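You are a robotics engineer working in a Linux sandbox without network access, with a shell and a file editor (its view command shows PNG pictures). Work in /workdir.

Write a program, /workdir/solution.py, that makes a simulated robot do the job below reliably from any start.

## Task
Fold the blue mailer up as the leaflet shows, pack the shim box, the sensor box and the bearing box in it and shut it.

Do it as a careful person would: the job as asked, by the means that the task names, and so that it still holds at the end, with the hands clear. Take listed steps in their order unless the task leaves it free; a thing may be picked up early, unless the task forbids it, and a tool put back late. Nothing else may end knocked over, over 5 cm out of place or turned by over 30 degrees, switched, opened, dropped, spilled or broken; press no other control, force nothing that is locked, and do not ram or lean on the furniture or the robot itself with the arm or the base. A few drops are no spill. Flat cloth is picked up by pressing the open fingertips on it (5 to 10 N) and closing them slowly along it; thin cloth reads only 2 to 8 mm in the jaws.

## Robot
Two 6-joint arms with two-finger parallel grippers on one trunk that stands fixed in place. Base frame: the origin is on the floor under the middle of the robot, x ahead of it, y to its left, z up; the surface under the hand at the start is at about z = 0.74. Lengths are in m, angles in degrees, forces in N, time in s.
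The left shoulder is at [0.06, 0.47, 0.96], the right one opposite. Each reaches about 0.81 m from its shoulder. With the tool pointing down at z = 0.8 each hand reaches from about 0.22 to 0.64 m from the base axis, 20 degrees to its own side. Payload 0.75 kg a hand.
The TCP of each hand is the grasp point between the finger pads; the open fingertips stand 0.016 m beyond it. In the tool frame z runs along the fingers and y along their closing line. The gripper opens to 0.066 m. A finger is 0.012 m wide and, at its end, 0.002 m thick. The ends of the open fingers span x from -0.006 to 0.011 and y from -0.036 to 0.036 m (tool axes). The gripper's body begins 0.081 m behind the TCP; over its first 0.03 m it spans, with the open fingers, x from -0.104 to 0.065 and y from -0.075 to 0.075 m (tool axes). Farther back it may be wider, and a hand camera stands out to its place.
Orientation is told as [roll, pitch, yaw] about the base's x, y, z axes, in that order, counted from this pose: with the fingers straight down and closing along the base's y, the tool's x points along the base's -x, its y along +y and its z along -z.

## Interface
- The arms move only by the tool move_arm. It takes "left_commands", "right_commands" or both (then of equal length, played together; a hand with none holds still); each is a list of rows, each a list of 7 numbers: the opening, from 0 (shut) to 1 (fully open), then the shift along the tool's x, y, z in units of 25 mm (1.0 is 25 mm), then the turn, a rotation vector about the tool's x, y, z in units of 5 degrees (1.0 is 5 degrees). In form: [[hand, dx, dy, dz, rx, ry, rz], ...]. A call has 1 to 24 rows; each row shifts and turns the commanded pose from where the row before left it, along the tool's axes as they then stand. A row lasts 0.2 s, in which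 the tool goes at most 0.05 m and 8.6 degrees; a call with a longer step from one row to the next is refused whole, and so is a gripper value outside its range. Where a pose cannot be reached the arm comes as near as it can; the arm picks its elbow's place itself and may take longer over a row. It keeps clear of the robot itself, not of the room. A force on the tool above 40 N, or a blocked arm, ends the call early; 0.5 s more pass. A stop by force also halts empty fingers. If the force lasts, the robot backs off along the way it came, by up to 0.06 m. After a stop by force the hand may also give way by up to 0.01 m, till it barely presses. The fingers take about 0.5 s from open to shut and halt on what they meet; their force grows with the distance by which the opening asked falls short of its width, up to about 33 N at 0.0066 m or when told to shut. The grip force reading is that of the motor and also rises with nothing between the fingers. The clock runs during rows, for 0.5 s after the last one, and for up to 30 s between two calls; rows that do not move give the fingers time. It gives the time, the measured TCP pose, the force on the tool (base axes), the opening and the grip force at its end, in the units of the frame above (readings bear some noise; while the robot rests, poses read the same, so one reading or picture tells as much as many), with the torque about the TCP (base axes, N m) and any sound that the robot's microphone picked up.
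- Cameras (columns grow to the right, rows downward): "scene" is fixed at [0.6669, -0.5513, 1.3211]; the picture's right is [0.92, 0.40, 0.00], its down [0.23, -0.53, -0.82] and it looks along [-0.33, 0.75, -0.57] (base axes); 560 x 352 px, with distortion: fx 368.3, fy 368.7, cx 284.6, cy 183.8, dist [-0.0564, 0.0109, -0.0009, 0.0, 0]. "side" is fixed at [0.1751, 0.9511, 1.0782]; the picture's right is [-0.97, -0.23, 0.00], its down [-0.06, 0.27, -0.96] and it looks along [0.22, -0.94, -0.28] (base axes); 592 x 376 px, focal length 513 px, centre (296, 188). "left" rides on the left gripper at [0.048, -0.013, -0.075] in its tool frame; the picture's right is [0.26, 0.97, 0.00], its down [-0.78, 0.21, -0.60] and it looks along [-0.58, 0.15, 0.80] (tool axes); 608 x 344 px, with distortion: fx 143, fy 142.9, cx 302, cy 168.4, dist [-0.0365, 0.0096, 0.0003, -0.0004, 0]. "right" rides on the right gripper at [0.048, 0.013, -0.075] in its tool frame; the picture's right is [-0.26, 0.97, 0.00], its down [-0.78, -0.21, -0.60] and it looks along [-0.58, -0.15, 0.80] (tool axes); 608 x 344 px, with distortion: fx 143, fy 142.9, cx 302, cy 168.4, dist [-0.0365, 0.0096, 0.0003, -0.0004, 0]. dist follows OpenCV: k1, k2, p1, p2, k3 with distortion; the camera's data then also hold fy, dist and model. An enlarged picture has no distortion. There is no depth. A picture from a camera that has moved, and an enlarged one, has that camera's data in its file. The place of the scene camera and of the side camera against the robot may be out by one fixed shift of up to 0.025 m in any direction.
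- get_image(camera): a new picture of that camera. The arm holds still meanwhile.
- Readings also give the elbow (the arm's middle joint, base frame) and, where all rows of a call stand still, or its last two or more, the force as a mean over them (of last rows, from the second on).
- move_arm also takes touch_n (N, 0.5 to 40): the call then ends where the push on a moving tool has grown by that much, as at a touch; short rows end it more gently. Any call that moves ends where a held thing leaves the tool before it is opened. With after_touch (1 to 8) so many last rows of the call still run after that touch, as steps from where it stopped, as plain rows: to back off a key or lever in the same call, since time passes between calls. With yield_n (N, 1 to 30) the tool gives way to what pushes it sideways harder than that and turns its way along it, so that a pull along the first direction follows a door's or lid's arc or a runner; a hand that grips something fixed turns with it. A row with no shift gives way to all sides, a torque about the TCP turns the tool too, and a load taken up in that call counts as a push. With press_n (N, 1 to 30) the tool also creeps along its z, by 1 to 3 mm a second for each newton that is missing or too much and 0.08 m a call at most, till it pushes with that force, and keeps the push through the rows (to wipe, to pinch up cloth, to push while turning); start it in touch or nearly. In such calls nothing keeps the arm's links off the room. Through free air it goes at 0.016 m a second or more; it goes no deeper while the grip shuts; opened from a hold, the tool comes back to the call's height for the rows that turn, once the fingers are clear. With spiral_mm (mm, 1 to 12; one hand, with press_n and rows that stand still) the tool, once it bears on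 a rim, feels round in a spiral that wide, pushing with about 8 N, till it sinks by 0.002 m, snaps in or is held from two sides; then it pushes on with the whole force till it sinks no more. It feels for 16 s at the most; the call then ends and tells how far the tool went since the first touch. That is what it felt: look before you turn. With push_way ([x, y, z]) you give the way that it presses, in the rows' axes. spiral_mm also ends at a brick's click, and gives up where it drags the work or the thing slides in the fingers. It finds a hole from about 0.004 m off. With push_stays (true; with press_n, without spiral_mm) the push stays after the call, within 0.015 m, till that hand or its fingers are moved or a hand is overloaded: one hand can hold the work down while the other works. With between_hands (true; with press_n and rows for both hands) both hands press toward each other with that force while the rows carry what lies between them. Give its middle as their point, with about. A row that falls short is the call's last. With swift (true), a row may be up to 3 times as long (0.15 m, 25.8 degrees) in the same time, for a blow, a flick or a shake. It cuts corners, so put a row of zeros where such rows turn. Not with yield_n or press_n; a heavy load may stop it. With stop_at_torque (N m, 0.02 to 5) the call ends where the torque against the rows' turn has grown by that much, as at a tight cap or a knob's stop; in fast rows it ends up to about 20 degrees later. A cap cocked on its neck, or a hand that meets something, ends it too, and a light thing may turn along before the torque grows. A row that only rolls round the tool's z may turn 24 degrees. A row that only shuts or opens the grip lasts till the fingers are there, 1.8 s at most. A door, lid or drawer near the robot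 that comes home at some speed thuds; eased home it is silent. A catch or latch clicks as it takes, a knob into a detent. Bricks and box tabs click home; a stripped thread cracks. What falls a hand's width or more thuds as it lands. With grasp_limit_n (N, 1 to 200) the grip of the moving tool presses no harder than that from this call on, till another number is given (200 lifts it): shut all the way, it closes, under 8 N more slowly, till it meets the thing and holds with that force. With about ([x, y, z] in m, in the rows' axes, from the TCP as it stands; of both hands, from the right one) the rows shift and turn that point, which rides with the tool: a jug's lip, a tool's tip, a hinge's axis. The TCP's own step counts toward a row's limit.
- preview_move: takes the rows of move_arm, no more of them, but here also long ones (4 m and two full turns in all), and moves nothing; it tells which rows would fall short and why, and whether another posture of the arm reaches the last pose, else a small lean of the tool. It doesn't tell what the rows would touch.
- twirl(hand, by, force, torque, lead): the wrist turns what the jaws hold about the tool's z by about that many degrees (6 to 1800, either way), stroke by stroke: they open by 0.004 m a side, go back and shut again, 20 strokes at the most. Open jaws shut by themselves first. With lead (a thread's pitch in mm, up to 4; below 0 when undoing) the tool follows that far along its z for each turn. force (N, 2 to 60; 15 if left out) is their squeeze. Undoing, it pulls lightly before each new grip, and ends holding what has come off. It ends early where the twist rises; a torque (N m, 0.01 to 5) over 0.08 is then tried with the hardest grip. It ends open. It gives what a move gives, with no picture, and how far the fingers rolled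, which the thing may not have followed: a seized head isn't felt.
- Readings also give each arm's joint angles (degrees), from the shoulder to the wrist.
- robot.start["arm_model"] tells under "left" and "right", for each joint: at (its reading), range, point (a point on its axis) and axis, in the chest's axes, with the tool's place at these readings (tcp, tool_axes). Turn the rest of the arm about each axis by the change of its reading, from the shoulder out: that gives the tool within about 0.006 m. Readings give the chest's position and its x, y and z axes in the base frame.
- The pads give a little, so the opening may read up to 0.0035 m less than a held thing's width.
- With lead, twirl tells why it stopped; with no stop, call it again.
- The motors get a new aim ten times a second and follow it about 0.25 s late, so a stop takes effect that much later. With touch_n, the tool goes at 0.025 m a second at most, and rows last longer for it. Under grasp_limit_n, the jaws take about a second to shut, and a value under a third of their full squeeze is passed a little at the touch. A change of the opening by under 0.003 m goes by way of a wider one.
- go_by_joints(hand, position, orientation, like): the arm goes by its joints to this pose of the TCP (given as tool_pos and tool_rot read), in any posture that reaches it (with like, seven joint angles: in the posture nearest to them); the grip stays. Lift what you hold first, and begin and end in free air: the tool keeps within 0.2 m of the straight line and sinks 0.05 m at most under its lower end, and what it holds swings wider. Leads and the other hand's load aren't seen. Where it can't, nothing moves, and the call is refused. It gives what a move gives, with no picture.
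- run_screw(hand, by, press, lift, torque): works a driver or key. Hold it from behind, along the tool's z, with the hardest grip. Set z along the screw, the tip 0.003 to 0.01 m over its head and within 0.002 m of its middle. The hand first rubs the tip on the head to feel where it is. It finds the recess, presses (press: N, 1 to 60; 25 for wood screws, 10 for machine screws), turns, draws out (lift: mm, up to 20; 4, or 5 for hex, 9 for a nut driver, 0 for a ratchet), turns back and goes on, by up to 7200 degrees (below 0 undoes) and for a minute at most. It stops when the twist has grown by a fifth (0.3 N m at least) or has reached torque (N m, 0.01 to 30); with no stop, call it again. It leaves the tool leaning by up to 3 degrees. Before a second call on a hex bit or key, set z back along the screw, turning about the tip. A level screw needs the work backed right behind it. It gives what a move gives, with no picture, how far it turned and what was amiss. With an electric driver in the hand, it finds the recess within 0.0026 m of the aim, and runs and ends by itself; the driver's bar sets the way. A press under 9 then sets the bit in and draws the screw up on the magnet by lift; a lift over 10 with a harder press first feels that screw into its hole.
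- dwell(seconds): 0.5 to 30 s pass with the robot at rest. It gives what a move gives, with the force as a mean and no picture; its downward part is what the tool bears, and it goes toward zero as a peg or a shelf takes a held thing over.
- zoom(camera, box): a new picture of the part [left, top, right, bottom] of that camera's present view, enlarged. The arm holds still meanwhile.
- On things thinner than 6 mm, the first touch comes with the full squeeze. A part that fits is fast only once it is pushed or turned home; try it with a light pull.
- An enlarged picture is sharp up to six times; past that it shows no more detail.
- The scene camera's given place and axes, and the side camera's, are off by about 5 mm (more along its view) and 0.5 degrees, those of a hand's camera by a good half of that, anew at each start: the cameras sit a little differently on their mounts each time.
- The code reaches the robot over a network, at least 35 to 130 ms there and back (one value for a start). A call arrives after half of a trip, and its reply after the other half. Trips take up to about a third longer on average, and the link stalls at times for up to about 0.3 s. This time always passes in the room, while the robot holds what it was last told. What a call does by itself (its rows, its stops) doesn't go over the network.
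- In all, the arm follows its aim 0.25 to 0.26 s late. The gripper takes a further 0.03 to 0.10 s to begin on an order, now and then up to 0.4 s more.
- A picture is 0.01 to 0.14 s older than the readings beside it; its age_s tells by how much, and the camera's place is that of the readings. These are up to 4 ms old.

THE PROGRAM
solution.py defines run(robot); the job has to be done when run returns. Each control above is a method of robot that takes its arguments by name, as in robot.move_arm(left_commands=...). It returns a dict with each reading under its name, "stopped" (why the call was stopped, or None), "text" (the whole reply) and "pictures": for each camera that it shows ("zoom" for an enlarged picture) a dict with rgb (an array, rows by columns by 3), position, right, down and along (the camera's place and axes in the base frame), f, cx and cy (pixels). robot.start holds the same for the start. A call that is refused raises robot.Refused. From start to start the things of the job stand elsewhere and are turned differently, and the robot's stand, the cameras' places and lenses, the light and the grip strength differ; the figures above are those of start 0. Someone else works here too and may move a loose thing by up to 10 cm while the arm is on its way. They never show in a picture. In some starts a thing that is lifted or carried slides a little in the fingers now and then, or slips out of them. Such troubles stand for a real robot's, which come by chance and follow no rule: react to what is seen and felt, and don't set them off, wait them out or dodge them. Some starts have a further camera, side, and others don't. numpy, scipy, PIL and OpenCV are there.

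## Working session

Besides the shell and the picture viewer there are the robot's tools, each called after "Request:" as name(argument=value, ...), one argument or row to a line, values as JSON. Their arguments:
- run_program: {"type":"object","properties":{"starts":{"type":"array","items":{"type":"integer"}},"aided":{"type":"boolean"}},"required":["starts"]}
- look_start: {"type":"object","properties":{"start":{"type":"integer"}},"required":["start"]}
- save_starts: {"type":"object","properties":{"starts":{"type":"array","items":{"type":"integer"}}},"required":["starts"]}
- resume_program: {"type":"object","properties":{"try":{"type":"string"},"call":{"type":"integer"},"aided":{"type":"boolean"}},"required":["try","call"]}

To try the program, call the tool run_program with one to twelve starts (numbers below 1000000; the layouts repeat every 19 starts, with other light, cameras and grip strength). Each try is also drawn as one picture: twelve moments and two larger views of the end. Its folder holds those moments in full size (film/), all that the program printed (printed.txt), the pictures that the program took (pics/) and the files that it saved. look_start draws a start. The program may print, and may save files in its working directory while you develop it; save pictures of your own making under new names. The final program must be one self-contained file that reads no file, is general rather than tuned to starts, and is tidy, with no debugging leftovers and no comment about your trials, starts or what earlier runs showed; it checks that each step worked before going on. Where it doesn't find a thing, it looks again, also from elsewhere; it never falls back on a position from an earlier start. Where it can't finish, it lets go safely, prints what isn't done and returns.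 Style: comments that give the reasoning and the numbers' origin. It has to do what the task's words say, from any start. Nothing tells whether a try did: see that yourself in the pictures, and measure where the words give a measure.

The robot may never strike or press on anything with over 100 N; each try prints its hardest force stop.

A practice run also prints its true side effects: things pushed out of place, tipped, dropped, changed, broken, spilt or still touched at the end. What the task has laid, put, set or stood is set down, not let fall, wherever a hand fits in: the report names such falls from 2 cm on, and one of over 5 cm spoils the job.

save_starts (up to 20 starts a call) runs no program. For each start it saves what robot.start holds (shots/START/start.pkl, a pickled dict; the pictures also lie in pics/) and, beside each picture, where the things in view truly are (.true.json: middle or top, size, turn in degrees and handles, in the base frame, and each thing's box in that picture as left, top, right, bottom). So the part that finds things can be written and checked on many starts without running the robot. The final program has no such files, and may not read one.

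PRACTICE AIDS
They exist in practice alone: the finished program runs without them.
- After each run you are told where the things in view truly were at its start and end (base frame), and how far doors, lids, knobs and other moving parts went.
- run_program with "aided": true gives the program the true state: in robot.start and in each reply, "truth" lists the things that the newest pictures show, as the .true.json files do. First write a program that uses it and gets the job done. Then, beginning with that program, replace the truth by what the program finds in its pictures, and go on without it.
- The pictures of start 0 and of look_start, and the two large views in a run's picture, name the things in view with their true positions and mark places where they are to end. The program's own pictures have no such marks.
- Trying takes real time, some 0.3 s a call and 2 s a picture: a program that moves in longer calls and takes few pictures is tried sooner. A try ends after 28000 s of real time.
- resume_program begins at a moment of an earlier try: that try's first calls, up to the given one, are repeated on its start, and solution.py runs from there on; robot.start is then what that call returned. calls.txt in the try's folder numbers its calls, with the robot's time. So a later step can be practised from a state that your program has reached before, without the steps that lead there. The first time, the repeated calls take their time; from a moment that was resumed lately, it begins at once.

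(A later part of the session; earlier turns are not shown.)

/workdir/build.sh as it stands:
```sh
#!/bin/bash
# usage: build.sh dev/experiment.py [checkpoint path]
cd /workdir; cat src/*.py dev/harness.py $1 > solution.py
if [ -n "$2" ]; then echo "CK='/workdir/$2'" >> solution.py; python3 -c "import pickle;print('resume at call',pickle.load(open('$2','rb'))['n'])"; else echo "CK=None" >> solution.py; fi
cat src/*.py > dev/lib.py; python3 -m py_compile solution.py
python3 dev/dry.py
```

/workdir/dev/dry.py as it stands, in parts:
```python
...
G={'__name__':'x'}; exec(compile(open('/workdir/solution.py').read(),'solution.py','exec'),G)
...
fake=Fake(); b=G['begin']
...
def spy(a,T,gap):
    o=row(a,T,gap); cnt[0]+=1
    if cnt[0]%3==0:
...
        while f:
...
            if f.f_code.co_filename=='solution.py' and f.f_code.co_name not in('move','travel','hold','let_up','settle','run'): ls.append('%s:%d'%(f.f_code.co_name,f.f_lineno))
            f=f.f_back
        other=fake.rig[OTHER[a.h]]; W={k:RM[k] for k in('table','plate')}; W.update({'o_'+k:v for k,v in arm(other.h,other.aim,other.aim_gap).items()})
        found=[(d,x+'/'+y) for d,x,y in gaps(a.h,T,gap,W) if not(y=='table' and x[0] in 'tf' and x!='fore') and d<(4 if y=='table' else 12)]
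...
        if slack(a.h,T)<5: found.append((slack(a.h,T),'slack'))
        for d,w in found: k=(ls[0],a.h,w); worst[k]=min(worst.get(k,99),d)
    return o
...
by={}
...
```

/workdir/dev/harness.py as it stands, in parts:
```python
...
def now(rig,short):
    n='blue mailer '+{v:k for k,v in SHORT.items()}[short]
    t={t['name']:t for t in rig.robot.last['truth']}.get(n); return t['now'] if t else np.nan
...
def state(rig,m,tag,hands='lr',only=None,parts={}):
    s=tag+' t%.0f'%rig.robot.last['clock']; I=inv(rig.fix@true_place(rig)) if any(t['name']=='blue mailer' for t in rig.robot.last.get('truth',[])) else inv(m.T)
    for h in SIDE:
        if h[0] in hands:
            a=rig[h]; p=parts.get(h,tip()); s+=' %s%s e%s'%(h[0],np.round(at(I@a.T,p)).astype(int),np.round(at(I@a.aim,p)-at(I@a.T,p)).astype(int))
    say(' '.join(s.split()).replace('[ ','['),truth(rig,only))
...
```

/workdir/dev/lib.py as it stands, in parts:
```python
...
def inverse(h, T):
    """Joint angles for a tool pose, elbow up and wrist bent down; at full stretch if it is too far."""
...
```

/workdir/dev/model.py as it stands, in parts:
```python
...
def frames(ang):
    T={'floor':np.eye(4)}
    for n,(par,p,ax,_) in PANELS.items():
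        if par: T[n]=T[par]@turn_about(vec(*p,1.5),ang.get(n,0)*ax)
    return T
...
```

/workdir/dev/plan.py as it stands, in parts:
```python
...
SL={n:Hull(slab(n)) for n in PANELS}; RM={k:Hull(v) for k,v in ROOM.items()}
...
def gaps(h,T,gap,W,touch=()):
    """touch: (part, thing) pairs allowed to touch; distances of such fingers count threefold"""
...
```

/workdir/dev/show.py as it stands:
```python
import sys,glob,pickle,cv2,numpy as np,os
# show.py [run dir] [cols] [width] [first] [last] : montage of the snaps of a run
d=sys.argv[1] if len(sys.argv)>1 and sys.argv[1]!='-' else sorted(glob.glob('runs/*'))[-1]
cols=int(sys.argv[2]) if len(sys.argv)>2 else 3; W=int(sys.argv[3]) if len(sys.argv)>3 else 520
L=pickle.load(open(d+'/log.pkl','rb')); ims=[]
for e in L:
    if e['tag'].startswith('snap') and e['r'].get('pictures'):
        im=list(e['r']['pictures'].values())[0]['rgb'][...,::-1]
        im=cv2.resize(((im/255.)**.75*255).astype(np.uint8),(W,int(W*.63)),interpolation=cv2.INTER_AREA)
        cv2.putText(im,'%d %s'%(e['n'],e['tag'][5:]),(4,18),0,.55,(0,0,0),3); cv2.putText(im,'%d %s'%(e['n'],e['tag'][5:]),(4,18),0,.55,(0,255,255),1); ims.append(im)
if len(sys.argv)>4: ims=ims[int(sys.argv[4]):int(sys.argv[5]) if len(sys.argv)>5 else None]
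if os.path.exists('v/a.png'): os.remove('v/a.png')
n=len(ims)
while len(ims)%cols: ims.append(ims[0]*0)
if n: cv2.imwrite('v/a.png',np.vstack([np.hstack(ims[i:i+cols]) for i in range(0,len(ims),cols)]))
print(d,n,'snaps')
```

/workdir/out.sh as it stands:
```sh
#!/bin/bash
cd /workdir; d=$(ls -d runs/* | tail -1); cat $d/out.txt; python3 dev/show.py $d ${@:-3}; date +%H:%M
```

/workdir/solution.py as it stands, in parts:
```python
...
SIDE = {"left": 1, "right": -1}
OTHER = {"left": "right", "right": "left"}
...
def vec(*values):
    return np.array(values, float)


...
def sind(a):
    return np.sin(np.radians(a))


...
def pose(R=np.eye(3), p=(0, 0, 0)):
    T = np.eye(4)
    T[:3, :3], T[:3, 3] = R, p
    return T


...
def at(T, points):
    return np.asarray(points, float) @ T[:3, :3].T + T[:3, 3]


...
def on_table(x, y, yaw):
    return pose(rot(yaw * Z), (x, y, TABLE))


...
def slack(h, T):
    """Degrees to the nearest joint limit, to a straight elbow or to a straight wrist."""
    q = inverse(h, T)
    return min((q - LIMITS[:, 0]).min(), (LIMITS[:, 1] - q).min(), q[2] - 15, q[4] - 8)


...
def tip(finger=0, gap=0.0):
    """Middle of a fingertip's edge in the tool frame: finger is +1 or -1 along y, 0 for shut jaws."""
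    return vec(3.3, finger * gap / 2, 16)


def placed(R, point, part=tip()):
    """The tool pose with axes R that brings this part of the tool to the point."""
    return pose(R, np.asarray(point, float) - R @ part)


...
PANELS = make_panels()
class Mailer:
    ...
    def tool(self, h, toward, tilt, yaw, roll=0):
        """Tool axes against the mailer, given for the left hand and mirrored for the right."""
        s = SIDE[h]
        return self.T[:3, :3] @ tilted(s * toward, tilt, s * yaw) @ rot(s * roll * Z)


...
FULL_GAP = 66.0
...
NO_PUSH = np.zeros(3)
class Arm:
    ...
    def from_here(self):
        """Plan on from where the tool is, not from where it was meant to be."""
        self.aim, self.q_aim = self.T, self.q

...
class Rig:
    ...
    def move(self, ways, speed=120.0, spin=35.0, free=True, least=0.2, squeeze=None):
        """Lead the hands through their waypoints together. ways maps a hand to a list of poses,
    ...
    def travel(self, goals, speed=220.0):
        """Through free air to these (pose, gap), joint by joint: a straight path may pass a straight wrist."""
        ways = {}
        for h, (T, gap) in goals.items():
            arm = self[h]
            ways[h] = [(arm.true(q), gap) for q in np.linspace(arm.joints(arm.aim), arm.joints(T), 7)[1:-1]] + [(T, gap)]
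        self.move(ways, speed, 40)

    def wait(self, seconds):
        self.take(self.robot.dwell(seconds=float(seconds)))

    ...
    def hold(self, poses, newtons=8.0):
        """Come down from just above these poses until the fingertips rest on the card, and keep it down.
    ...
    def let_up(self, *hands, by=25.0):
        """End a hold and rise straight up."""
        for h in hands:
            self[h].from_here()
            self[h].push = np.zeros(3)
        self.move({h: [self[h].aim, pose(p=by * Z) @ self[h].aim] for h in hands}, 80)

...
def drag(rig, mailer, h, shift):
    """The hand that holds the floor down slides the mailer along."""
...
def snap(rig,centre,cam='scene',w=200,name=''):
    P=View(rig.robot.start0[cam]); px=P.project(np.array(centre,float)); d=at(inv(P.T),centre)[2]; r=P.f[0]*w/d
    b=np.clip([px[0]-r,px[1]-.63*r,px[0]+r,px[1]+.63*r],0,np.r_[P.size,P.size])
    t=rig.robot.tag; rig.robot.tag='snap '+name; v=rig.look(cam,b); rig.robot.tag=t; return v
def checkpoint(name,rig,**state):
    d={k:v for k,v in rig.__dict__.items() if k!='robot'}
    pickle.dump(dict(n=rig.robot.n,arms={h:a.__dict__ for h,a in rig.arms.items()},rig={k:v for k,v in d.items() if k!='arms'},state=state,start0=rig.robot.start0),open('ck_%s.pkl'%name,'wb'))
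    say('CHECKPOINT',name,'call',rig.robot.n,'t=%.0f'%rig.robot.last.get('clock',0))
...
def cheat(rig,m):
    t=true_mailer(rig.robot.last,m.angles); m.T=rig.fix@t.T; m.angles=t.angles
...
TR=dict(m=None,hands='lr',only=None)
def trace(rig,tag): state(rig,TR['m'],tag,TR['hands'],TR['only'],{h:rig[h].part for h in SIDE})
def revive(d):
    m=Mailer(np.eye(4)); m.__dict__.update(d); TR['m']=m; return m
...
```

```bash
cd /workdir && python3 - <<'E'
s=open('dev/dry.py').read()
s=s.replace("""        f=sys._getframe(); ls=[]
        while f:
""","""        f=sys._getframe(); ls=[]; free=False
        while f:
            if f.f_code.co_name=='move' and f.f_code.co_filename=='solution.py': free=f.f_locals['free']
""")
s=s.replace("""        if slack(a.h,T)<5""","""        m=G['TR']['m']
        if free and m is not None:
            ang={G['SHORT'][k]:v for k,v in m.angles.items()}; F=frames(ang)
            found+=[(d,x+'/'+y) for d,x,y in gaps(a.h,T,gap,{n:SL[n].at(m.T@F[n]) for n in SL}) if d<(-2 if x[:3]=='tip' else 4)]
        if slack(a.h,T)<5""")
s=s.replace("print('dry: %.0f s'%fake.t,'; '.join('%s %s %s %.0f'%(*k,v) for k,v in worst.items()))",
"""by={}
for (l,h,w),v in worst.items(): by.setdefault(l+' '+h[0],[]).append((v,w))
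print('dry: %.0f s'%fake.t,'; '.join(k+' '+','.join('%s %.0f'%(w,v) for v,w in sorted(x)[:3]) for k,x in by.items()))""")
open('dev/dry.py','w').write(s)
E
cat > src/g_ears.py <<'E'


# ---------------------------------------------------------------- the ears

def beside(mailer, h):
    """Above the side flap and ahead of the lid's wing: from here a hand gets anywhere without brushing the card."""
    return placed(mailer.tool(h, -70, 25, -130), at(mailer.T, (-35, 200 * SIDE[h], 150)))


def fold_ear(rig, mailer, h, wall):
    """The open hand comes from the side. Its inner finger sweeps the ear round; then the jaws pinch
    ear and wall together, so that the ear is overbent and the wall is put upright at the same time."""
    arm, s, end = rig[h], SIDE[h], np.sign(PANELS[wall][1][0])
    R = mailer.tool(h, -88, 66, 2, 88)
    inner = np.sign(-end * R[:, 1] @ mailer.T[:3, 0])
    ear = "%s %s ear" % (h, wall.split()[0])

    def step(angle, pinch, radius=36.0):
        frame = mailer.frame(ear, {ear: angle, wall: 91 if pinch else 86})
        point = at(frame, (end * (56.5 + 40), s * (90 + radius), -1))
        gap = radius * sind(angle) + 5 if pinch else FULL_GAP
        newtons = max(0, angle) / 40
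        push = newtons * (-s * sind(angle) * mailer.T[:3, 1] if pinch else frame[:3, 2])
        return placed(R, point, tip(inner, gap)), gap, push
    start = step(-28, False, 44)[0]
    rig.travel({h: (pose(p=70 * s * mailer.T[:3, 1] + 60 * Z) @ start, FULL_GAP)})
    rig.move({h: [pose(p=30 * s * mailer.T[:3, 1]) @ start, start]}, 100)
    arm.part = tip(inner, FULL_GAP)
    for a, r in ((0, 44), (25, 42), (50, 39), (75, 36), (100, 36)):
        rig.move({h: [step(a, False, r)]}, 30, free=False)
        trace(rig, "sweep %d" % a)
    arm.part = tip()
    for a in (118, 140, 160, 175):
        rig.move({h: [step(a, True)]}, 25, free=False, least=0.6, squeeze=200)
        trace(rig, "pinch %d gap %.0f" % (a, arm.gap))
    rig.wait(12)
    trace(rig, "held gap %.0f" % arm.gap)
    snap(rig, at(mailer.T, (0, 60 * s, 50)), "scene", 170)
    rig.move({h: [step(a, True)[:2] + (NO_PUSH,) for a in (150, 125, 105, 90)]}, 30, free=False, least=0.6)
    trace(rig, "released")
    mailer.angles[ear] = 95
    out = pose(p=75 * s * mailer.T[:3, 1]) @ arm.aim
    rig.move({h: [out, pose(p=40 * s * mailer.T[:3, 1] + 60 * Z) @ out]}, 100)
E
cat > dev/x19.py <<'E'
def experiment(rig,m):
    m=revive(m); r=rig['right']
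    rig.move({'right':[pose(p=m.T[:3,:3]@vec(0,-100,30))@r.aim]},100)
    rig.travel({k:(beside(m,k),0) for k in SIDE})
    for h in SIDE:
        o=OTHER[h]; s=SIDE[h]; N=h[0].upper(); TR['only']='F B %sfe %sbe'%(N,N); TR['hands']=h[0]
        rig.travel({o:(placed(m.tool(o,0,16,-180),at(m.T,(-15,-10*s,120))),0)})
        T=placed(m.tool(o,0,16,-180),at(m.T,(8,-10*s,4.5))); rig.move({o:[pose(p=m.T[:3,:3]@vec(-8,0,40))@T]}); rig.hold({o:T},14); cheat(rig,m)
        if s>0: drag(rig,m,o,on_table(405,0,0)[:3,3]-m.T[:3,3])
        rig[o].from_here(); rig.move({o:[(rig[o].aim,0,-22*Z)]},free=False); cheat(rig,m)
        for W in ('back wall','front wall'):
            fold_ear(rig,m,h,W); cheat(rig,m); trace(rig,'done')
        rig.travel({h:(beside(m,h),0)})
        rig.let_up(o,by=10); rig.move({o:[placed(m.tool(o,0,16,-180),at(m.T,(-22,-10*s,120)))]}); rig.travel({o:(beside(m,o),0)}); cheat(rig,m); TR['only']=None; trace(rig,'side')
        checkpoint('ears_'+h,rig,m=m.__dict__)
E
./build.sh dev/x19.py runs/045_start1/ck_f90.pkl
```

```text
resume at call 180
g,m,h,W); cheat(rig,m); trace(rig,'done')
    ~~~~~~~~^^^^^^^^^^^
  File "solution.py", line 860, in fold_ear
    rig.move({h: [pose(p=30 * s * mailer.T[:3, 1]) @ start, start]}, 100)
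    ~~~~~~~~^^^^^^^^^^^^^^^^^^^^^^^^^^^^^^^^^^^^^^^^^^^^^^^^^^^^^^^^^^^^^
  File "solution.py", line 531, in move
    rows[h].append(self[h].row(blend(A, B, t), gap_a + t * (gap_b - gap_a)))
                   ~~~~~~~~~~~^^^^^^^^^^^^^^^^^^^^^^^^^^^^^^^^^^^^^^^^^^^^^
  File "/workdir/dev/dry.py", line 29, in spy
    o=row(a,T,gap); cnt[0]+=1
  File "solution.py", line 489, in row
    raise GiveUp("the %s hand cannot reach %s" % (self.h, np.round(T[:3, 3])))
x.GiveUp: the left hand cannot reach [286. 166. 790.]


dry: 52 s experiment:984 r tip+1/floor -2,tip-1/floor -2
```

```bash
cd /workdir/dev && cat > p7.py <<'E'
from plan import *
for M in ((390,-15,-5),(405,0,0),(420,15,5)):
  b=on_table(*M)
  for tl,roll in ((66,88),(60,88),(54,-88)):
    print(M,tl,roll,' '.join(str(np.round(inverse('left',placed(tool(b,'left',-88,tl,2,roll),at(b,p)))).astype(int)) for p in ((-112,165,42),(-56,55,42),(112,165,42),(56,55,42))))
E
python3 p7.py
```

```text
(390, -15, -5) 66 88 [  25   36  136  108   63 -169] [  38   42  114  113   54 -153] [  16   54   82   82   64 -129] [  31   51   88   94   54 -133]
(390, -15, -5) 60 88 [  27   31  136  107   55 -164] [  40   39  113  108   47 -147] [  17   51   82   76   60 -124] [  32   49   87   87   49 -126]
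(390, -15, -5) 54 -88 [ 29  29 136 104  49  17] [ 41  37 112 101  41  36] [18 50 82 69 56 57] [33 48 87 79 46 58]
(405, 0, 0) 66 88 [  26   35  139  115   63 -172] [  38   41  116  118   53 -156] [  14   51   89   85   62 -133] [  29   50   93   99   52 -136]
(405, 0, 0) 60 88 [  28   31  139  114   55 -167] [  39   38  116  114   45 -150] [  15   48   89   80   57 -128] [  30   47   92   92   47 -129]
(405, 0, 0) 54 -88 [ 30  28 139 112  48  13] [ 40  36 115 107  39  33] [16 47 89 73 53 54] [31 46 91 84 43 55]
(420, 15, 5) 66 88 [  27   35  142  123   64 -175] [  37   40  119  124   52 -159] [  11   48   95   89   60 -138] [  27   48   97  104   51 -140]
(420, 15, 5) 60 88 [  29   30  142  122   56 -170] [  39   37  118  120   44 -153] [  13   46   95   84   55 -132] [  29   46   96   97   45 -133]
(420, 15, 5) 54 -88 [ 30  27 142 120  48  10] [ 40  35 117 114  37  30] [14 44 95 77 51 50] [29 44 95 88 41 52]
```

```bash
cd /workdir && python3 - <<'E'
s=open('src/g_ears.py').read()
s=s.replace("R = mailer.tool(h, -88, 66, 2, 88)","R = mailer.tool(h, -88, 66, 2, 88) if end > 0 else mailer.tool(h, -88, 52, 2, -88)")
s=s.replace("""    rig.travel({h: (pose(p=70 * s * mailer.T[:3, 1] + 60 * Z) @ start, FULL_GAP)})
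""","""    rig.travel({h: (pose(p=60 * s * mailer.T[:3, 1] + 70 * Z) @ start, FULL_GAP)})
""")
open('src/g_ears.py','w').write(s)
E
./build.sh dev/x19.py runs/045_start1/ck_f90.pkl
```

```text
resume at call 180
dry: 184 s experiment:984 r tip+1/floor -2,tip-1/floor -2; fold_ear:867 l f-1/o_rail 9,f+1/o_rail 12; experiment:984 l tip+1/floor -2,tip-1/floor -2; fold_ear:867 r f+1/o_rail 9,f-1/o_rail 12
```

Request:
resume_program(
  try="045_start1",
  call=180,
  aided=true,
)

```text
start 1: the program ran to its end; ended at 494 s after 86 calls; force stops 0; side effects: none; picture: runs/047_start1/film.png
truly, at the start (base frame, m): blue mailer middle [0.298, -0.024, 0.741], turned -61.0 degrees; shim box middle [0.337, 0.45, 0.748], turned 135.0 degrees; blue mailer inside top [0.301, -0.022, 0.743], turned -61.0 degrees; sensor box middle [0.496, 0.313, 0.748], turned 99.0 degrees; bearing box middle [0.226, -0.379, 0.748], turned 143.0 degrees; blue mailer left lid wing middle [0.407, 0.16, 0.741], turned to 0.0 degrees (shut 90.0, open 0.0); blue mailer left back ear middle [0.323, 0.121, 0.741], turned to 0.0 degrees (shut 90.0, open 0.0); blue mailer right outer wall middle [0.36, -0.138, 0.741], turned to -0.0 degrees (shut 90.0, open 0.0); blue mailer right wall top middle [0.379, -0.173, 0.741], turned to 0.0 degrees (shut 90.0, open 0.0); blue mailer right front ear middle [0.272, -0.169, 0.741], turned to -0.0 degrees (shut 90.0, open 0.0); blue mailer right back ear middle [0.433, -0.081, 0.741], turned to 0.0 degrees (shut 90.0, open 0.0); blue mailer left inner wall middle [0.198, 0.16, 0.741], turned to 0.0 degrees (shut 90.0, open 0.0); blue mailer right inner wall middle [0.398, -0.207, 0.741], turned to 0.0 degrees (shut 90.0, open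 0.0); blue mailer front wall middle [0.216, -0.068, 0.741], turned to -0.0 degrees (shut 90.0, open 0.0); blue mailer left wall top middle [0.216, 0.125, 0.741], turned to 0.0 degrees (shut 90.0, open 0.0); blue mailer back wall middle [0.379, 0.021, 0.741], turned to -0.0 degrees (shut 90.0, open 0.0)
truly, at the end (base frame, m): blue mailer middle [0.426, 0.002, 0.741], turned -92.0 degrees; shim box middle [0.337, 0.45, 0.748], turned 135.0 degrees; blue mailer inside top [0.43, 0.002, 0.743], turned -92.0 degrees; sensor box middle [0.496, 0.313, 0.748], turned 99.0 degrees; bearing box middle [0.226, -0.379, 0.748], turned 143.0 degrees; blue mailer right lid wing middle [0.505, -0.11, 0.866], turned to 1.3 degrees (shut 90.0, open 0.0); blue mailer right front ear middle [0.364, -0.111, 0.777], turned to 1.9 degrees (shut 90.0, open 0.0); blue mailer left front ear middle [0.373, 0.119, 0.777], turned to 3.4 degrees (shut 90.0, open 0.0); blue mailer left lid wing middle [0.513, 0.108, 0.866], turned to 0.9 degrees (shut 90.0, open 0.0); blue mailer left inner wall middle [0.434, 0.211, 0.743], turned to -0.0 degrees (shut 90.0, open 0.0); blue mailer right inner wall middle [0.419, -0.207, 0.742], turned to -0.1 degrees (shut 90.0, open 0.0); blue mailer left wall top middle [0.432, 0.171, 0.742], turned to 1.0 degrees (shut 90.0, open 0.0); blue mailer right wall top middle [0.42, -0.168, 0.742], turned to 1.2 degrees (shut 90.0, open 0.0); blue mailer left outer wall middle [0.431, 0.132, 0.742], turned to 0.4 degrees (shut 90.0, open 0.0); blue mailer right outer wall middle [0.422, -0.128, 0.742], turned to 0.0 degrees (shut 90.0, open 0.0); blue mailer right back ear middle [0.46, -0.084, 0.78], turned to 102.9 degrees (shut 90.0, open 0.0)
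truly, parts that move: blue mailer left lid wing turns from 90 (shut) to 0 (open) degrees: 0 at the start, -5.9 to 1 on the way, 0.9 at the end; blue mailer left back ear turns from 90 (shut) to 0 (open) degrees: 0 at the start, -11.2 to 172 on the way, 103 at the end; blue mailer right outer wall turns from 90 (shut) to 0 (open) degrees: -0 at the start, -2 to 1 on the way, 0 at the end; blue mailer right wall top turns from 90 (shut) to 0 (open) degrees: 0 at the start, 0 to 1.8 on the way, 1.2 at the end; blue mailer right front ear turns from 90 (shut) to 0 (open) degrees: -0 at the start, -9.6 to 14.8 on the way, 1.9 at the end; blue mailer right back ear turns from 90 (shut) to 0 (open) degrees: 0 at the start, -8.6 to 172 on the way, 102.9 at the end; blue mailer left inner wall turns from 90 (shut) to 0 (open) degrees: 0 at the start, 0 to 0 on the way, -0 at the end; blue mailer right inner wall turns from 90 (shut) to 0 (open) degrees: 0 at the start, -0.1 to 0 on the way, -0.1 at the end
```

```bash
cd /workdir && ./out.sh 2
```

```text
sweep 0 t322 l[67 138 42] e[-5 -3 -1] M(399,3,0 y1 t0) F=86 B=80 Lbe=4
sweep 25 t323 l[44 131 42] e[0 -1 1] M(399,3,0 y1 t0) F=86 B=84 Lbe=27
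sweep 50 t324 l[29 115 44] e[2 2 0] M(399,3,0 y1 t0) F=86 B=90 Lfe=-9 Lbe=53
sweep 75 t325 l[23 99 46] e[2 3 -2] M(399,3,0 y1 t0) F=86 B=89 Lfe=-9 Lbe=82
sweep 100 t326 l[22 82 47] e[1 5 -3] M(399,3,0 y1 t0) F=86 B=88 Lfe=-9 Lbe=108
pinch 118 gap 37 t328 l[41 73 42] e[0 4 -1] M(399,3,0 y1 t0) F=86 B=87 Lfe=-9 Lbe=122
pinch 140 gap 28 t329 l[44 61 43] e[1 4 -2] M(399,3,0 y1 t0) F=86 B=89 Lfe=-9 Lbe=142
pinch 160 gap 17 t331 l[49 56 41] e[1 2 0] M(399,3,0 y1 t0) F=86 B=90 Lfe=-9 Lbe=160
pinch 175 gap 8 t332 l[54 56 40] e[-1 0 1] M(399,2,0 y0 t0) F=86 B=89 Lfe=-9 Lbe=172
held gap 9 t345 l[53 54 38] e[1 2 3] M(399,2,1 y0 t0) F=86 B=91 Lfe=-9 Lbe=172
released t348 l[37 91 39] e[3 4 1] M(399,2,0 y1 t0) F=86 B=86 Lfe=-9 Lbe=103
done t350 l[39 207 100] e[0 2 0] M(399,2,0 y1 t0) F=86 B=83 Lfe=-9 Lbe=103
sweep 0 t359 l[-64 133 42] e[2 1 -1] M(398,2,0 y1 t0) F=91 B=83 Lfe=3 Lbe=103
sweep 25 t360 l[-44 130 42] e[0 -1 1] M(398,2,0 y1 t0) F=98 B=83 Lfe=17 Lbe=103
sweep 50 t361 l[-41 121 41] e[4 -3 2] M(401,1,2 y-1 t1) F=104 B=82 Lfe=17 Lbe=103
sweep 75 t362 l[-47 104 41] e[5 0 3] M(407,-3,2 y-4 t1) F=104 B=82 Lfe=17 Lbe=103
sweep 100 t364 l[-51 90 40] e[9 0 4] M(409,-5,2 y-5 t1) F=104 B=82 Lfe=17 Lbe=103
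pinch 118 gap 35 t365 l[-69 78 42] e[4 0 -1] M(412,-8,1 y-7 t1) F=104 B=82 Lfe=16 Lbe=103
pinch 140 gap 28 t366 l[-73 65 42] e[4 2 -1] M(413,-9,1 y-7 t0) F=100 B=82 Lfe=16 Lbe=103
pinch 160 gap 17 t367 l[-74 57 42] e[1 2 -1] M(413,-9,0 y-7 t0) F=97 B=82 Lfe=5 Lbe=103
pinch 175 gap 8 t369 l[-77 57 40] e[0 -1 1] M(413,-9,0 y-7 t0) F=91 B=82 Lfe=4 Lbe=103
held gap 8 t382 l[-77 56 42] e[1 -1 0] M(413,-8,0 y-7 t0) F=90 B=82 Lfe=4 Lbe=103
released t385 l[-72 94 39] e[3 0 1] M(413,-8,0 y-8 t0) F=103 B=82 Lfe=9 Lbe=103
done t387 l[-84 209 98] e[-1 -1 2] M(413,-8,0 y-8 t0) F=86 B=82 Lfe=4 Lbe=103
side t400 l[-34 200 156] e[-1 0 -6] M(413,-8,0 y-8 t0) Lfe=4 Ltop=1 Lwing=1 Rfe=-10 Rbe=-8
CHECKPOINT ears_left call 225 t=400
sweep 0 t414 r[63 -134 41] e[-2 0 1] M(414,-9,0 y-8 t0) F=86 B=88 Rbe=6
sweep 25 t416 r[46 -131 40] e[-3 2 3] M(414,-9,0 y-8 t0) F=86 B=92 Rbe=20
sweep 50 t417 r[32 -118 42] e[-1 1 2] M(414,-9,0 y-8 t0) F=86 B=92 Rbe=49
sweep 75 t418 r[27 -100 45] e[-2 -2 -2] M(414,-9,0 y-8 t0) F=86 B=87 Rfe=-10 Rbe=81
sweep 100 t419 r[25 -86 45] e[-2 0 -1] M(414,-9,0 y-8 t0) F=86 B=88 Rfe=-10 Rbe=103
pinch 118 gap 38 t421 r[45 -76 42] e[-4 0 -2] M(414,-9,0 y-8 t0) F=86 B=84 Rfe=-10 Rbe=119
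pinch 140 gap 28 t422 r[47 -65 40] e[-2 0 0] M(414,-9,0 y-8 t0) F=86 B=88 Rfe=-10 Rbe=140
pinch 160 gap 17 t424 r[52 -58 40] e[-1 1 1] M(413,-9,0 y-8 t0) F=86 B=89 Rfe=-10 Rbe=159
pinch 175 gap 8 t425 r[57 -58 40] e[-2 3 2] M(413,-9,0 y-8 t0) F=86 B=88 Rfe=-10 Rbe=172
held gap 8 t438 r[58 -56 38] e[-2 1 3] M(413,-9,0 y-8 t0) F=86 B=86 Rfe=-10 Rbe=172
released t441 r[41 -94 40] e[1 1 0] M(413,-9,0 y-8 t0) F=86 B=83 Rfe=-10 Rbe=103
done t444 r[42 -209 102] e[0 1 -2] M(413,-9,0 y-8 t0) F=86 B=83 Rbe=103
sweep 0 t452 r[-64 -132 40] e[3 -2 1] M(413,-9,0 y-8 t0) F=90 B=83 Rfe=1 Rbe=103
sweep 25 t454 r[-44 -130 41] e[0 1 1] M(413,-9,0 y-8 t0) F=98 B=83 Rfe=14 Rbe=103
sweep 50 t455 r[-41 -120 41] e[2 2 3] M(416,-6,1 y-6 t0) F=103 B=83 Rfe=15 Rbe=103
sweep 75 t456 r[-44 -104 41] e[8 -1 3] M(419,-5,1 y-5 t1) F=105 B=83 Rfe=15 Rbe=103
sweep 100 t457 r[-49 -88 40] e[13 -2 4] M(420,-4,1 y-4 t1) F=105 B=82 Rfe=15 Rbe=103
pinch 118 gap 35 t458 r[-67 -79 40] e[8 -2 0] M(425,1,1 y-3 t1) F=105 B=82 Rfe=14 Rbe=103
pinch 140 gap 28 t460 r[-69 -68 41] e[5 -3 0] M(427,2,1 y-2 t0) F=103 B=82 Rfe=14 Rbe=103
pinch 160 gap 17 t461 r[-70 -62 41] e[2 -1 0] M(427,2,0 y-2 t0) F=100 B=82 Rfe=6 Rbe=103
pinch 175 gap 8 t463 r[-73 -60 40] e[1 0 1] M(427,2,0 y-2 t0) F=94 B=82 Rfe=3 Rbe=103
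held gap 8 t476 r[-74 -61 41] e[2 1 1] M(426,2,0 y-2 t0) F=93 B=82 Rfe=3 Rbe=103
released t479 r[-72 -93 39] e[10 -5 1] M(426,2,0 y-2 t0) F=104 B=82 Rfe=8 Rbe=103
done t481 r[-74 -215 100] e[0 2 0] M(426,2,0 y-2 t0) F=86 B=82 Rfe=2 Rbe=103
side t494 r[-33 -197 153] e[-2 -3 -3] M(426,2,0 y-2 t0) Lfe=3 Ltop=1 Lwing=1 Rfe=2 Rbe=103 Rtop=1 Rwing=1
CHECKPOINT ears_right call 266 t=494
runs/047_start1 4 snaps
10:47
```

```bash
cd /workdir && sed -i 's/    rig.wait(12)\n    trace(rig, "held gap/X/; s/rig.wait(12)/rig.wait(7)/' src/g_ears.py && cat > dev/x19.py <<'E'
def experiment(rig,m):
    m=revive(m)
    for h in SIDE:
        o=OTHER[h]; s=SIDE[h]; N=h[0].upper(); TR['only']='F B %sfe %sbe'%(N,N); TR['hands']=h[0]
        rig.travel({o:(placed(m.tool(o,0,16,-180),at(m.T,(-15,-10*s,120))),0)})
        T=placed(m.tool(o,0,16,-180),at(m.T,(0,-10*s,4.5))); rig.move({o:[pose(p=m.T[:3,:3]@vec(-4,0,40))@T]}); rig.hold({o:T},14); cheat(rig,m)
        if s>0: drag(rig,m,o,on_table(405,0,0)[:3,3]-m.T[:3,3])
        rig[o].from_here(); rig.move({o:[(rig[o].aim,0,-22*Z)]},free=False); cheat(rig,m)
        p=at(rig[o].aim,tip())
        for lean in np.arange(18,36,2):
            rig.move({o:[placed(m.tool(o,0,lean,-180),p)]},free=False); state(rig,m,'lean %d true %.1f F=%.1f'%(lean,np.degrees(np.arccos(-rig[o].T[2,2])),now(rig,'F')),o[0],'x')
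            if now(rig,'F')<m.angles['front wall']-1: break
        rig.move({o:[placed(m.tool(o,0,lean-2,-180),p)]},free=False)
        for W in ('front wall',):
            fold_ear(rig,m,h,W); cheat(rig,m); trace(rig,'done')
        rig.travel({h:(beside(m,h),0)})
        rig.move({o:[placed(m.tool(o,0,14,-180),p)]},free=False)
        rig.let_up(o,by=10); rig.move({o:[placed(m.tool(o,0,14,-180),at(m.T,(-22,-10*s,120)))]}); rig.travel({o:(beside(m,o),0)}); cheat(rig,m); TR['only']='F B Lfe Lbe Rfe Rbe lid'; trace(rig,'side')
        checkpoint('ears_'+h,rig,m=m.__dict__)
E
./build.sh dev/x19.py runs/047_start1/ck_ears_right.pkl
```

```text
resume at call 266
dry: 120 s experiment:982 r tip+1/floor -2,tip-1/floor -2; fold_ear:867 l f+1/o_rail -1,f-1/o_rail 7,tip+1/o_rail 11; fold_ear:872 l f+1/o_rail 4,tip+1/o_rail 12; experiment:994 r tip+1/floor -2,tip-1/floor -2; experiment:982 l tip-1/floor -2,tip+1/floor -2; fold_ear:867 r f-1/o_rail 0,f+1/o_rail 10,tip-1/o_rail 12; fold_ear:872 r f-1/o_rail 0,f+1/o_rail 10,tip-1/o_rail 12
```

Request:
resume_program(
  try="047_start1",
  call=266,
  aided=true,
)

```text
start 1: the program ran to its end; ended at 620 s after 72 calls; force stops 0; side effects: none; picture: runs/048_start1/film.png
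truly, at the start (base frame, m): blue mailer middle [0.298, -0.024, 0.741], turned -61.0 degrees; shim box middle [0.337, 0.45, 0.748], turned 135.0 degrees; blue mailer inside top [0.301, -0.022, 0.743], turned -61.0 degrees; sensor box middle [0.496, 0.313, 0.748], turned 99.0 degrees; bearing box middle [0.226, -0.379, 0.748], turned 143.0 degrees; blue mailer left lid wing middle [0.407, 0.16, 0.741], turned to 0.0 degrees (shut 90.0, open 0.0); blue mailer left back ear middle [0.323, 0.121, 0.741], turned to 0.0 degrees (shut 90.0, open 0.0); blue mailer right outer wall middle [0.36, -0.138, 0.741], turned to -0.0 degrees (shut 90.0, open 0.0); blue mailer right wall top middle [0.379, -0.173, 0.741], turned to 0.0 degrees (shut 90.0, open 0.0); blue mailer right front ear middle [0.272, -0.169, 0.741], turned to -0.0 degrees (shut 90.0, open 0.0); blue mailer right back ear middle [0.433, -0.081, 0.741], turned to 0.0 degrees (shut 90.0, open 0.0); blue mailer left inner wall middle [0.198, 0.16, 0.741], turned to 0.0 degrees (shut 90.0, open 0.0); blue mailer right inner wall middle [0.398, -0.207, 0.741], turned to 0.0 degrees (shut 90.0, open 0.0); blue mailer front wall middle [0.216, -0.068, 0.741], turned to -0.0 degrees (shut 90.0, open 0.0); blue mailer left wall top middle [0.216, 0.125, 0.741], turned to 0.0 degrees (shut 90.0, open 0.0); blue mailer back wall middle [0.379, 0.021, 0.741], turned to -0.0 degrees (shut 90.0, open 0.0)
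truly, at the end (base frame, m): blue mailer middle [0.402, 0.001, 0.741], turned -93.0 degrees; shim box middle [0.337, 0.45, 0.748], turned 135.0 degrees; blue mailer inside top [0.406, 0.001, 0.743], turned -93.0 degrees; sensor box middle [0.496, 0.313, 0.748], turned 99.0 degrees; bearing box middle [0.226, -0.379, 0.748], turned 143.0 degrees; blue mailer right lid wing middle [0.485, -0.112, 0.865], turned to 1.1 degrees (shut 90.0, open 0.0); blue mailer left lid wing middle [0.495, 0.106, 0.865], turned to 0.8 degrees (shut 90.0, open 0.0); blue mailer right inner wall middle [0.393, -0.207, 0.742], turned to -0.1 degrees (shut 90.0, open 0.0); blue mailer left inner wall middle [0.412, 0.21, 0.742], turned to -0.1 degrees (shut 90.0, open 0.0); blue mailer right wall top middle [0.395, -0.168, 0.742], turned to 0.5 degrees (shut 90.0, open 0.0); blue mailer left wall top middle [0.41, 0.171, 0.742], turned to 0.4 degrees (shut 90.0, open 0.0); blue mailer right front ear middle [0.365, -0.081, 0.778], turned to 102.6 degrees (shut 90.0, open 0.0); blue mailer left front ear middle [0.373, 0.088, 0.778], turned to 101.7 degrees (shut 90.0, open 0.0); blue mailer right outer wall middle [0.397, -0.128, 0.742], turned to 0.0 degrees (shut 90.0, open 0.0); blue mailer left outer wall middle [0.408, 0.131, 0.742], turned to 0.0 degrees (shut 90.0, open 0.0); blue mailer right back ear middle [0.437, -0.085, 0.78], turned to 102.6 degrees (shut 90.0, open 0.0)
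truly, parts that move: blue mailer left lid wing turns from 90 (shut) to 0 (open) degrees: 0 at the start, -5.9 to 1 on the way, 0.8 at the end; blue mailer left back ear turns from 90 (shut) to 0 (open) degrees: 0 at the start, -11.2 to 172 on the way, 102.7 at the end; blue mailer right outer wall turns from 90 (shut) to 0 (open) degrees: -0 at the start, -2 to 1 on the way, 0 at the end; blue mailer right wall top turns from 90 (shut) to 0 (open) degrees: 0 at the start, 0 to 1.8 on the way, 0.5 at the end; blue mailer right front ear turns from 90 (shut) to 0 (open) degrees: -0 at the start, -9.6 to 172 on the way, 102.6 at the end; blue mailer right back ear turns from 90 (shut) to 0 (open) degrees: 0 at the start, -8.6 to 172 on the way, 102.6 at the end; blue mailer left inner wall turns from 90 (shut) to 0 (open) degrees: 0 at the start, -0.1 to 0 on the way, -0.1 at the end; blue mailer right inner wall turns from 90 (shut) to 0 (open) degrees: 0 at the start, -0.1 to 0 on the way, -0.1 at the end
```

```bash
cd /workdir && ./out.sh 2
```

```text
lean 18 true 15.8 F=85.8 t504 r[-4 -11 4] e[1 0 0] M(399,3,0 y-2 t0)
lean 20 true 17.5 F=85.8 t505 r[-4 -11 4] e[1 0 0] M(399,3,0 y-2 t0)
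lean 22 true 19.6 F=85.8 t506 r[-4 -11 4] e[2 0 0] M(399,3,0 y-2 t0)
lean 24 true 21.5 F=85.8 t506 r[-4 -11 4] e[1 0 -1] M(399,3,0 y-2 t0)
lean 26 true 23.6 F=85.1 t507 r[-4 -11 4] e[2 0 -1] M(399,3,0 y-2 t0)
lean 28 true 25.3 F=83.0 t508 r[-4 -11 4] e[2 1 -1] M(399,3,0 y-2 t0)
sweep 0 t519 l[-64 132 41] e[2 2 0] M(399,3,0 y-2 t0) F=85 B=81 Lfe=9 Lbe=103
sweep 25 t520 l[-45 126 42] e[1 3 0] M(399,3,0 y-2 t0) F=85 B=81 Lfe=31 Lbe=103
sweep 50 t522 l[-31 116 44] e[0 1 -1] M(399,3,0 y-2 t0) F=85 B=81 Lfe=56 Lbe=103
sweep 75 t523 l[-25 100 45] e[0 2 -1] M(399,3,0 y-2 t0) F=85 B=81 Lfe=82 Lbe=103
sweep 100 t524 l[-27 80 45] e[3 6 -1] M(399,3,0 y-2 t0) F=85 B=81 Lfe=112 Lbe=103
pinch 118 gap 37 t525 l[-46 70 43] e[4 5 -2] M(399,3,0 y-2 t0) F=84 B=81 Lfe=125 Lbe=103
pinch 140 gap 28 t527 l[-50 58 42] e[4 6 -1] M(399,3,0 y-3 t0) F=84 B=81 Lfe=146 Lbe=103
pinch 160 gap 18 t528 l[-54 52 43] e[3 5 -2] M(399,3,0 y-3 t0) F=85 B=81 Lfe=160 Lbe=103
pinch 175 gap 8 t530 l[-58 51 42] e[1 3 -1] M(400,2,0 y-3 t0) F=86 B=81 Lfe=172 Lbe=103
held gap 8 t538 l[-58 51 43] e[2 3 -2] M(400,3,0 y-3 t0) F=86 B=81 Lfe=172 Lbe=103
released t541 l[-43 91 41] e[0 2 0] M(400,3,0 y-3 t0) F=85 B=81 Lfe=102 Lbe=103
done t543 l[-44 206 100] e[0 1 0] M(400,3,0 y-3 t0) F=85 B=81 Lfe=102 Lbe=103
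side t556 l[-33 197 154] e[-2 3 -4] M(400,3,0 y-3 t0) Lfe=102 Rfe=2 Rbe=103
CHECKPOINT ears_left call 302 t=556
lean 18 true 16.5 F=85.0 t566 l[1 9 6] e[0 0 0] M(401,1,0 y-3 t0)
lean 20 true 18.4 F=85.0 t567 l[1 9 6] e[0 0 0] M(401,1,0 y-3 t0)
lean 22 true 20.5 F=85.0 t567 l[1 9 6] e[0 0 0] M(401,1,0 y-3 t0)
lean 24 true 22.4 F=85.0 t568 l[1 9 6] e[1 0 -1] M(401,1,0 y-3 t0)
lean 26 true 24.1 F=85.0 t569 l[1 9 6] e[0 0 -1] M(401,1,0 y-3 t0)
lean 28 true 26.2 F=85.0 t570 l[1 9 7] e[1 0 -1] M(401,1,0 y-3 t0)
lean 30 true 28.0 F=82.7 t570 l[1 9 7] e[1 0 -1] M(401,1,0 y-3 t0)
sweep 0 t582 r[-63 -132 42] e[1 -1 -1] M(401,1,0 y-3 t0) F=86 B=81 Rfe=7 Rbe=103
sweep 25 t583 r[-44 -127 43] e[0 -2 -1] M(401,1,0 y-3 t0) F=86 B=81 Rfe=29 Rbe=103
sweep 50 t584 r[-30 -116 44] e[-1 -1 -1] M(401,1,0 y-3 t0) F=86 B=81 Rfe=57 Rbe=103
sweep 75 t586 r[-24 -99 45] e[-2 -2 -1] M(401,1,0 y-3 t0) F=86 B=81 Rfe=84 Rbe=103
sweep 100 t587 r[-27 -82 46] e[4 -5 -2] M(401,1,0 y-3 t0) F=84 B=81 Rfe=114 Rbe=103
pinch 118 gap 37 t588 r[-43 -70 42] e[2 -5 -2] M(401,1,0 y-3 t0) F=84 B=81 Rfe=127 Rbe=103
pinch 140 gap 28 t590 r[-45 -59 43] e[0 -5 -2] M(401,1,0 y-3 t0) F=87 B=81 Rfe=145 Rbe=103
pinch 160 gap 17 t591 r[-50 -54 42] e[-1 -3 -1] M(402,1,0 y-3 t0) F=87 B=80 Rfe=161 Rbe=103
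pinch 175 gap 12 t593 r[-54 -52 41] e[-2 -2 0] M(402,2,0 y-3 t0) F=87 B=80 Rfe=169 Rbe=103
held gap 8 t600 r[-54 -52 42] e[-2 -2 0] M(402,2,0 y-3 t0) F=87 B=80 Rfe=172 Rbe=103
released t604 r[-42 -91 41] e[0 -1 0] M(402,2,0 y-3 t0) F=87 B=80 Rfe=103 Rbe=103
done t606 r[-41 -206 102] e[-3 -1 -2] M(402,2,0 y-3 t0) F=87 B=80 Rfe=103 Rbe=103
side t620 r[-35 -198 152] e[0 -2 -2] M(402,1,0 y-3 t0) Lfe=102 Rfe=103 Rbe=103
CHECKPOINT ears_right call 338 t=620
runs/048_start1 2 snaps
11:39
```

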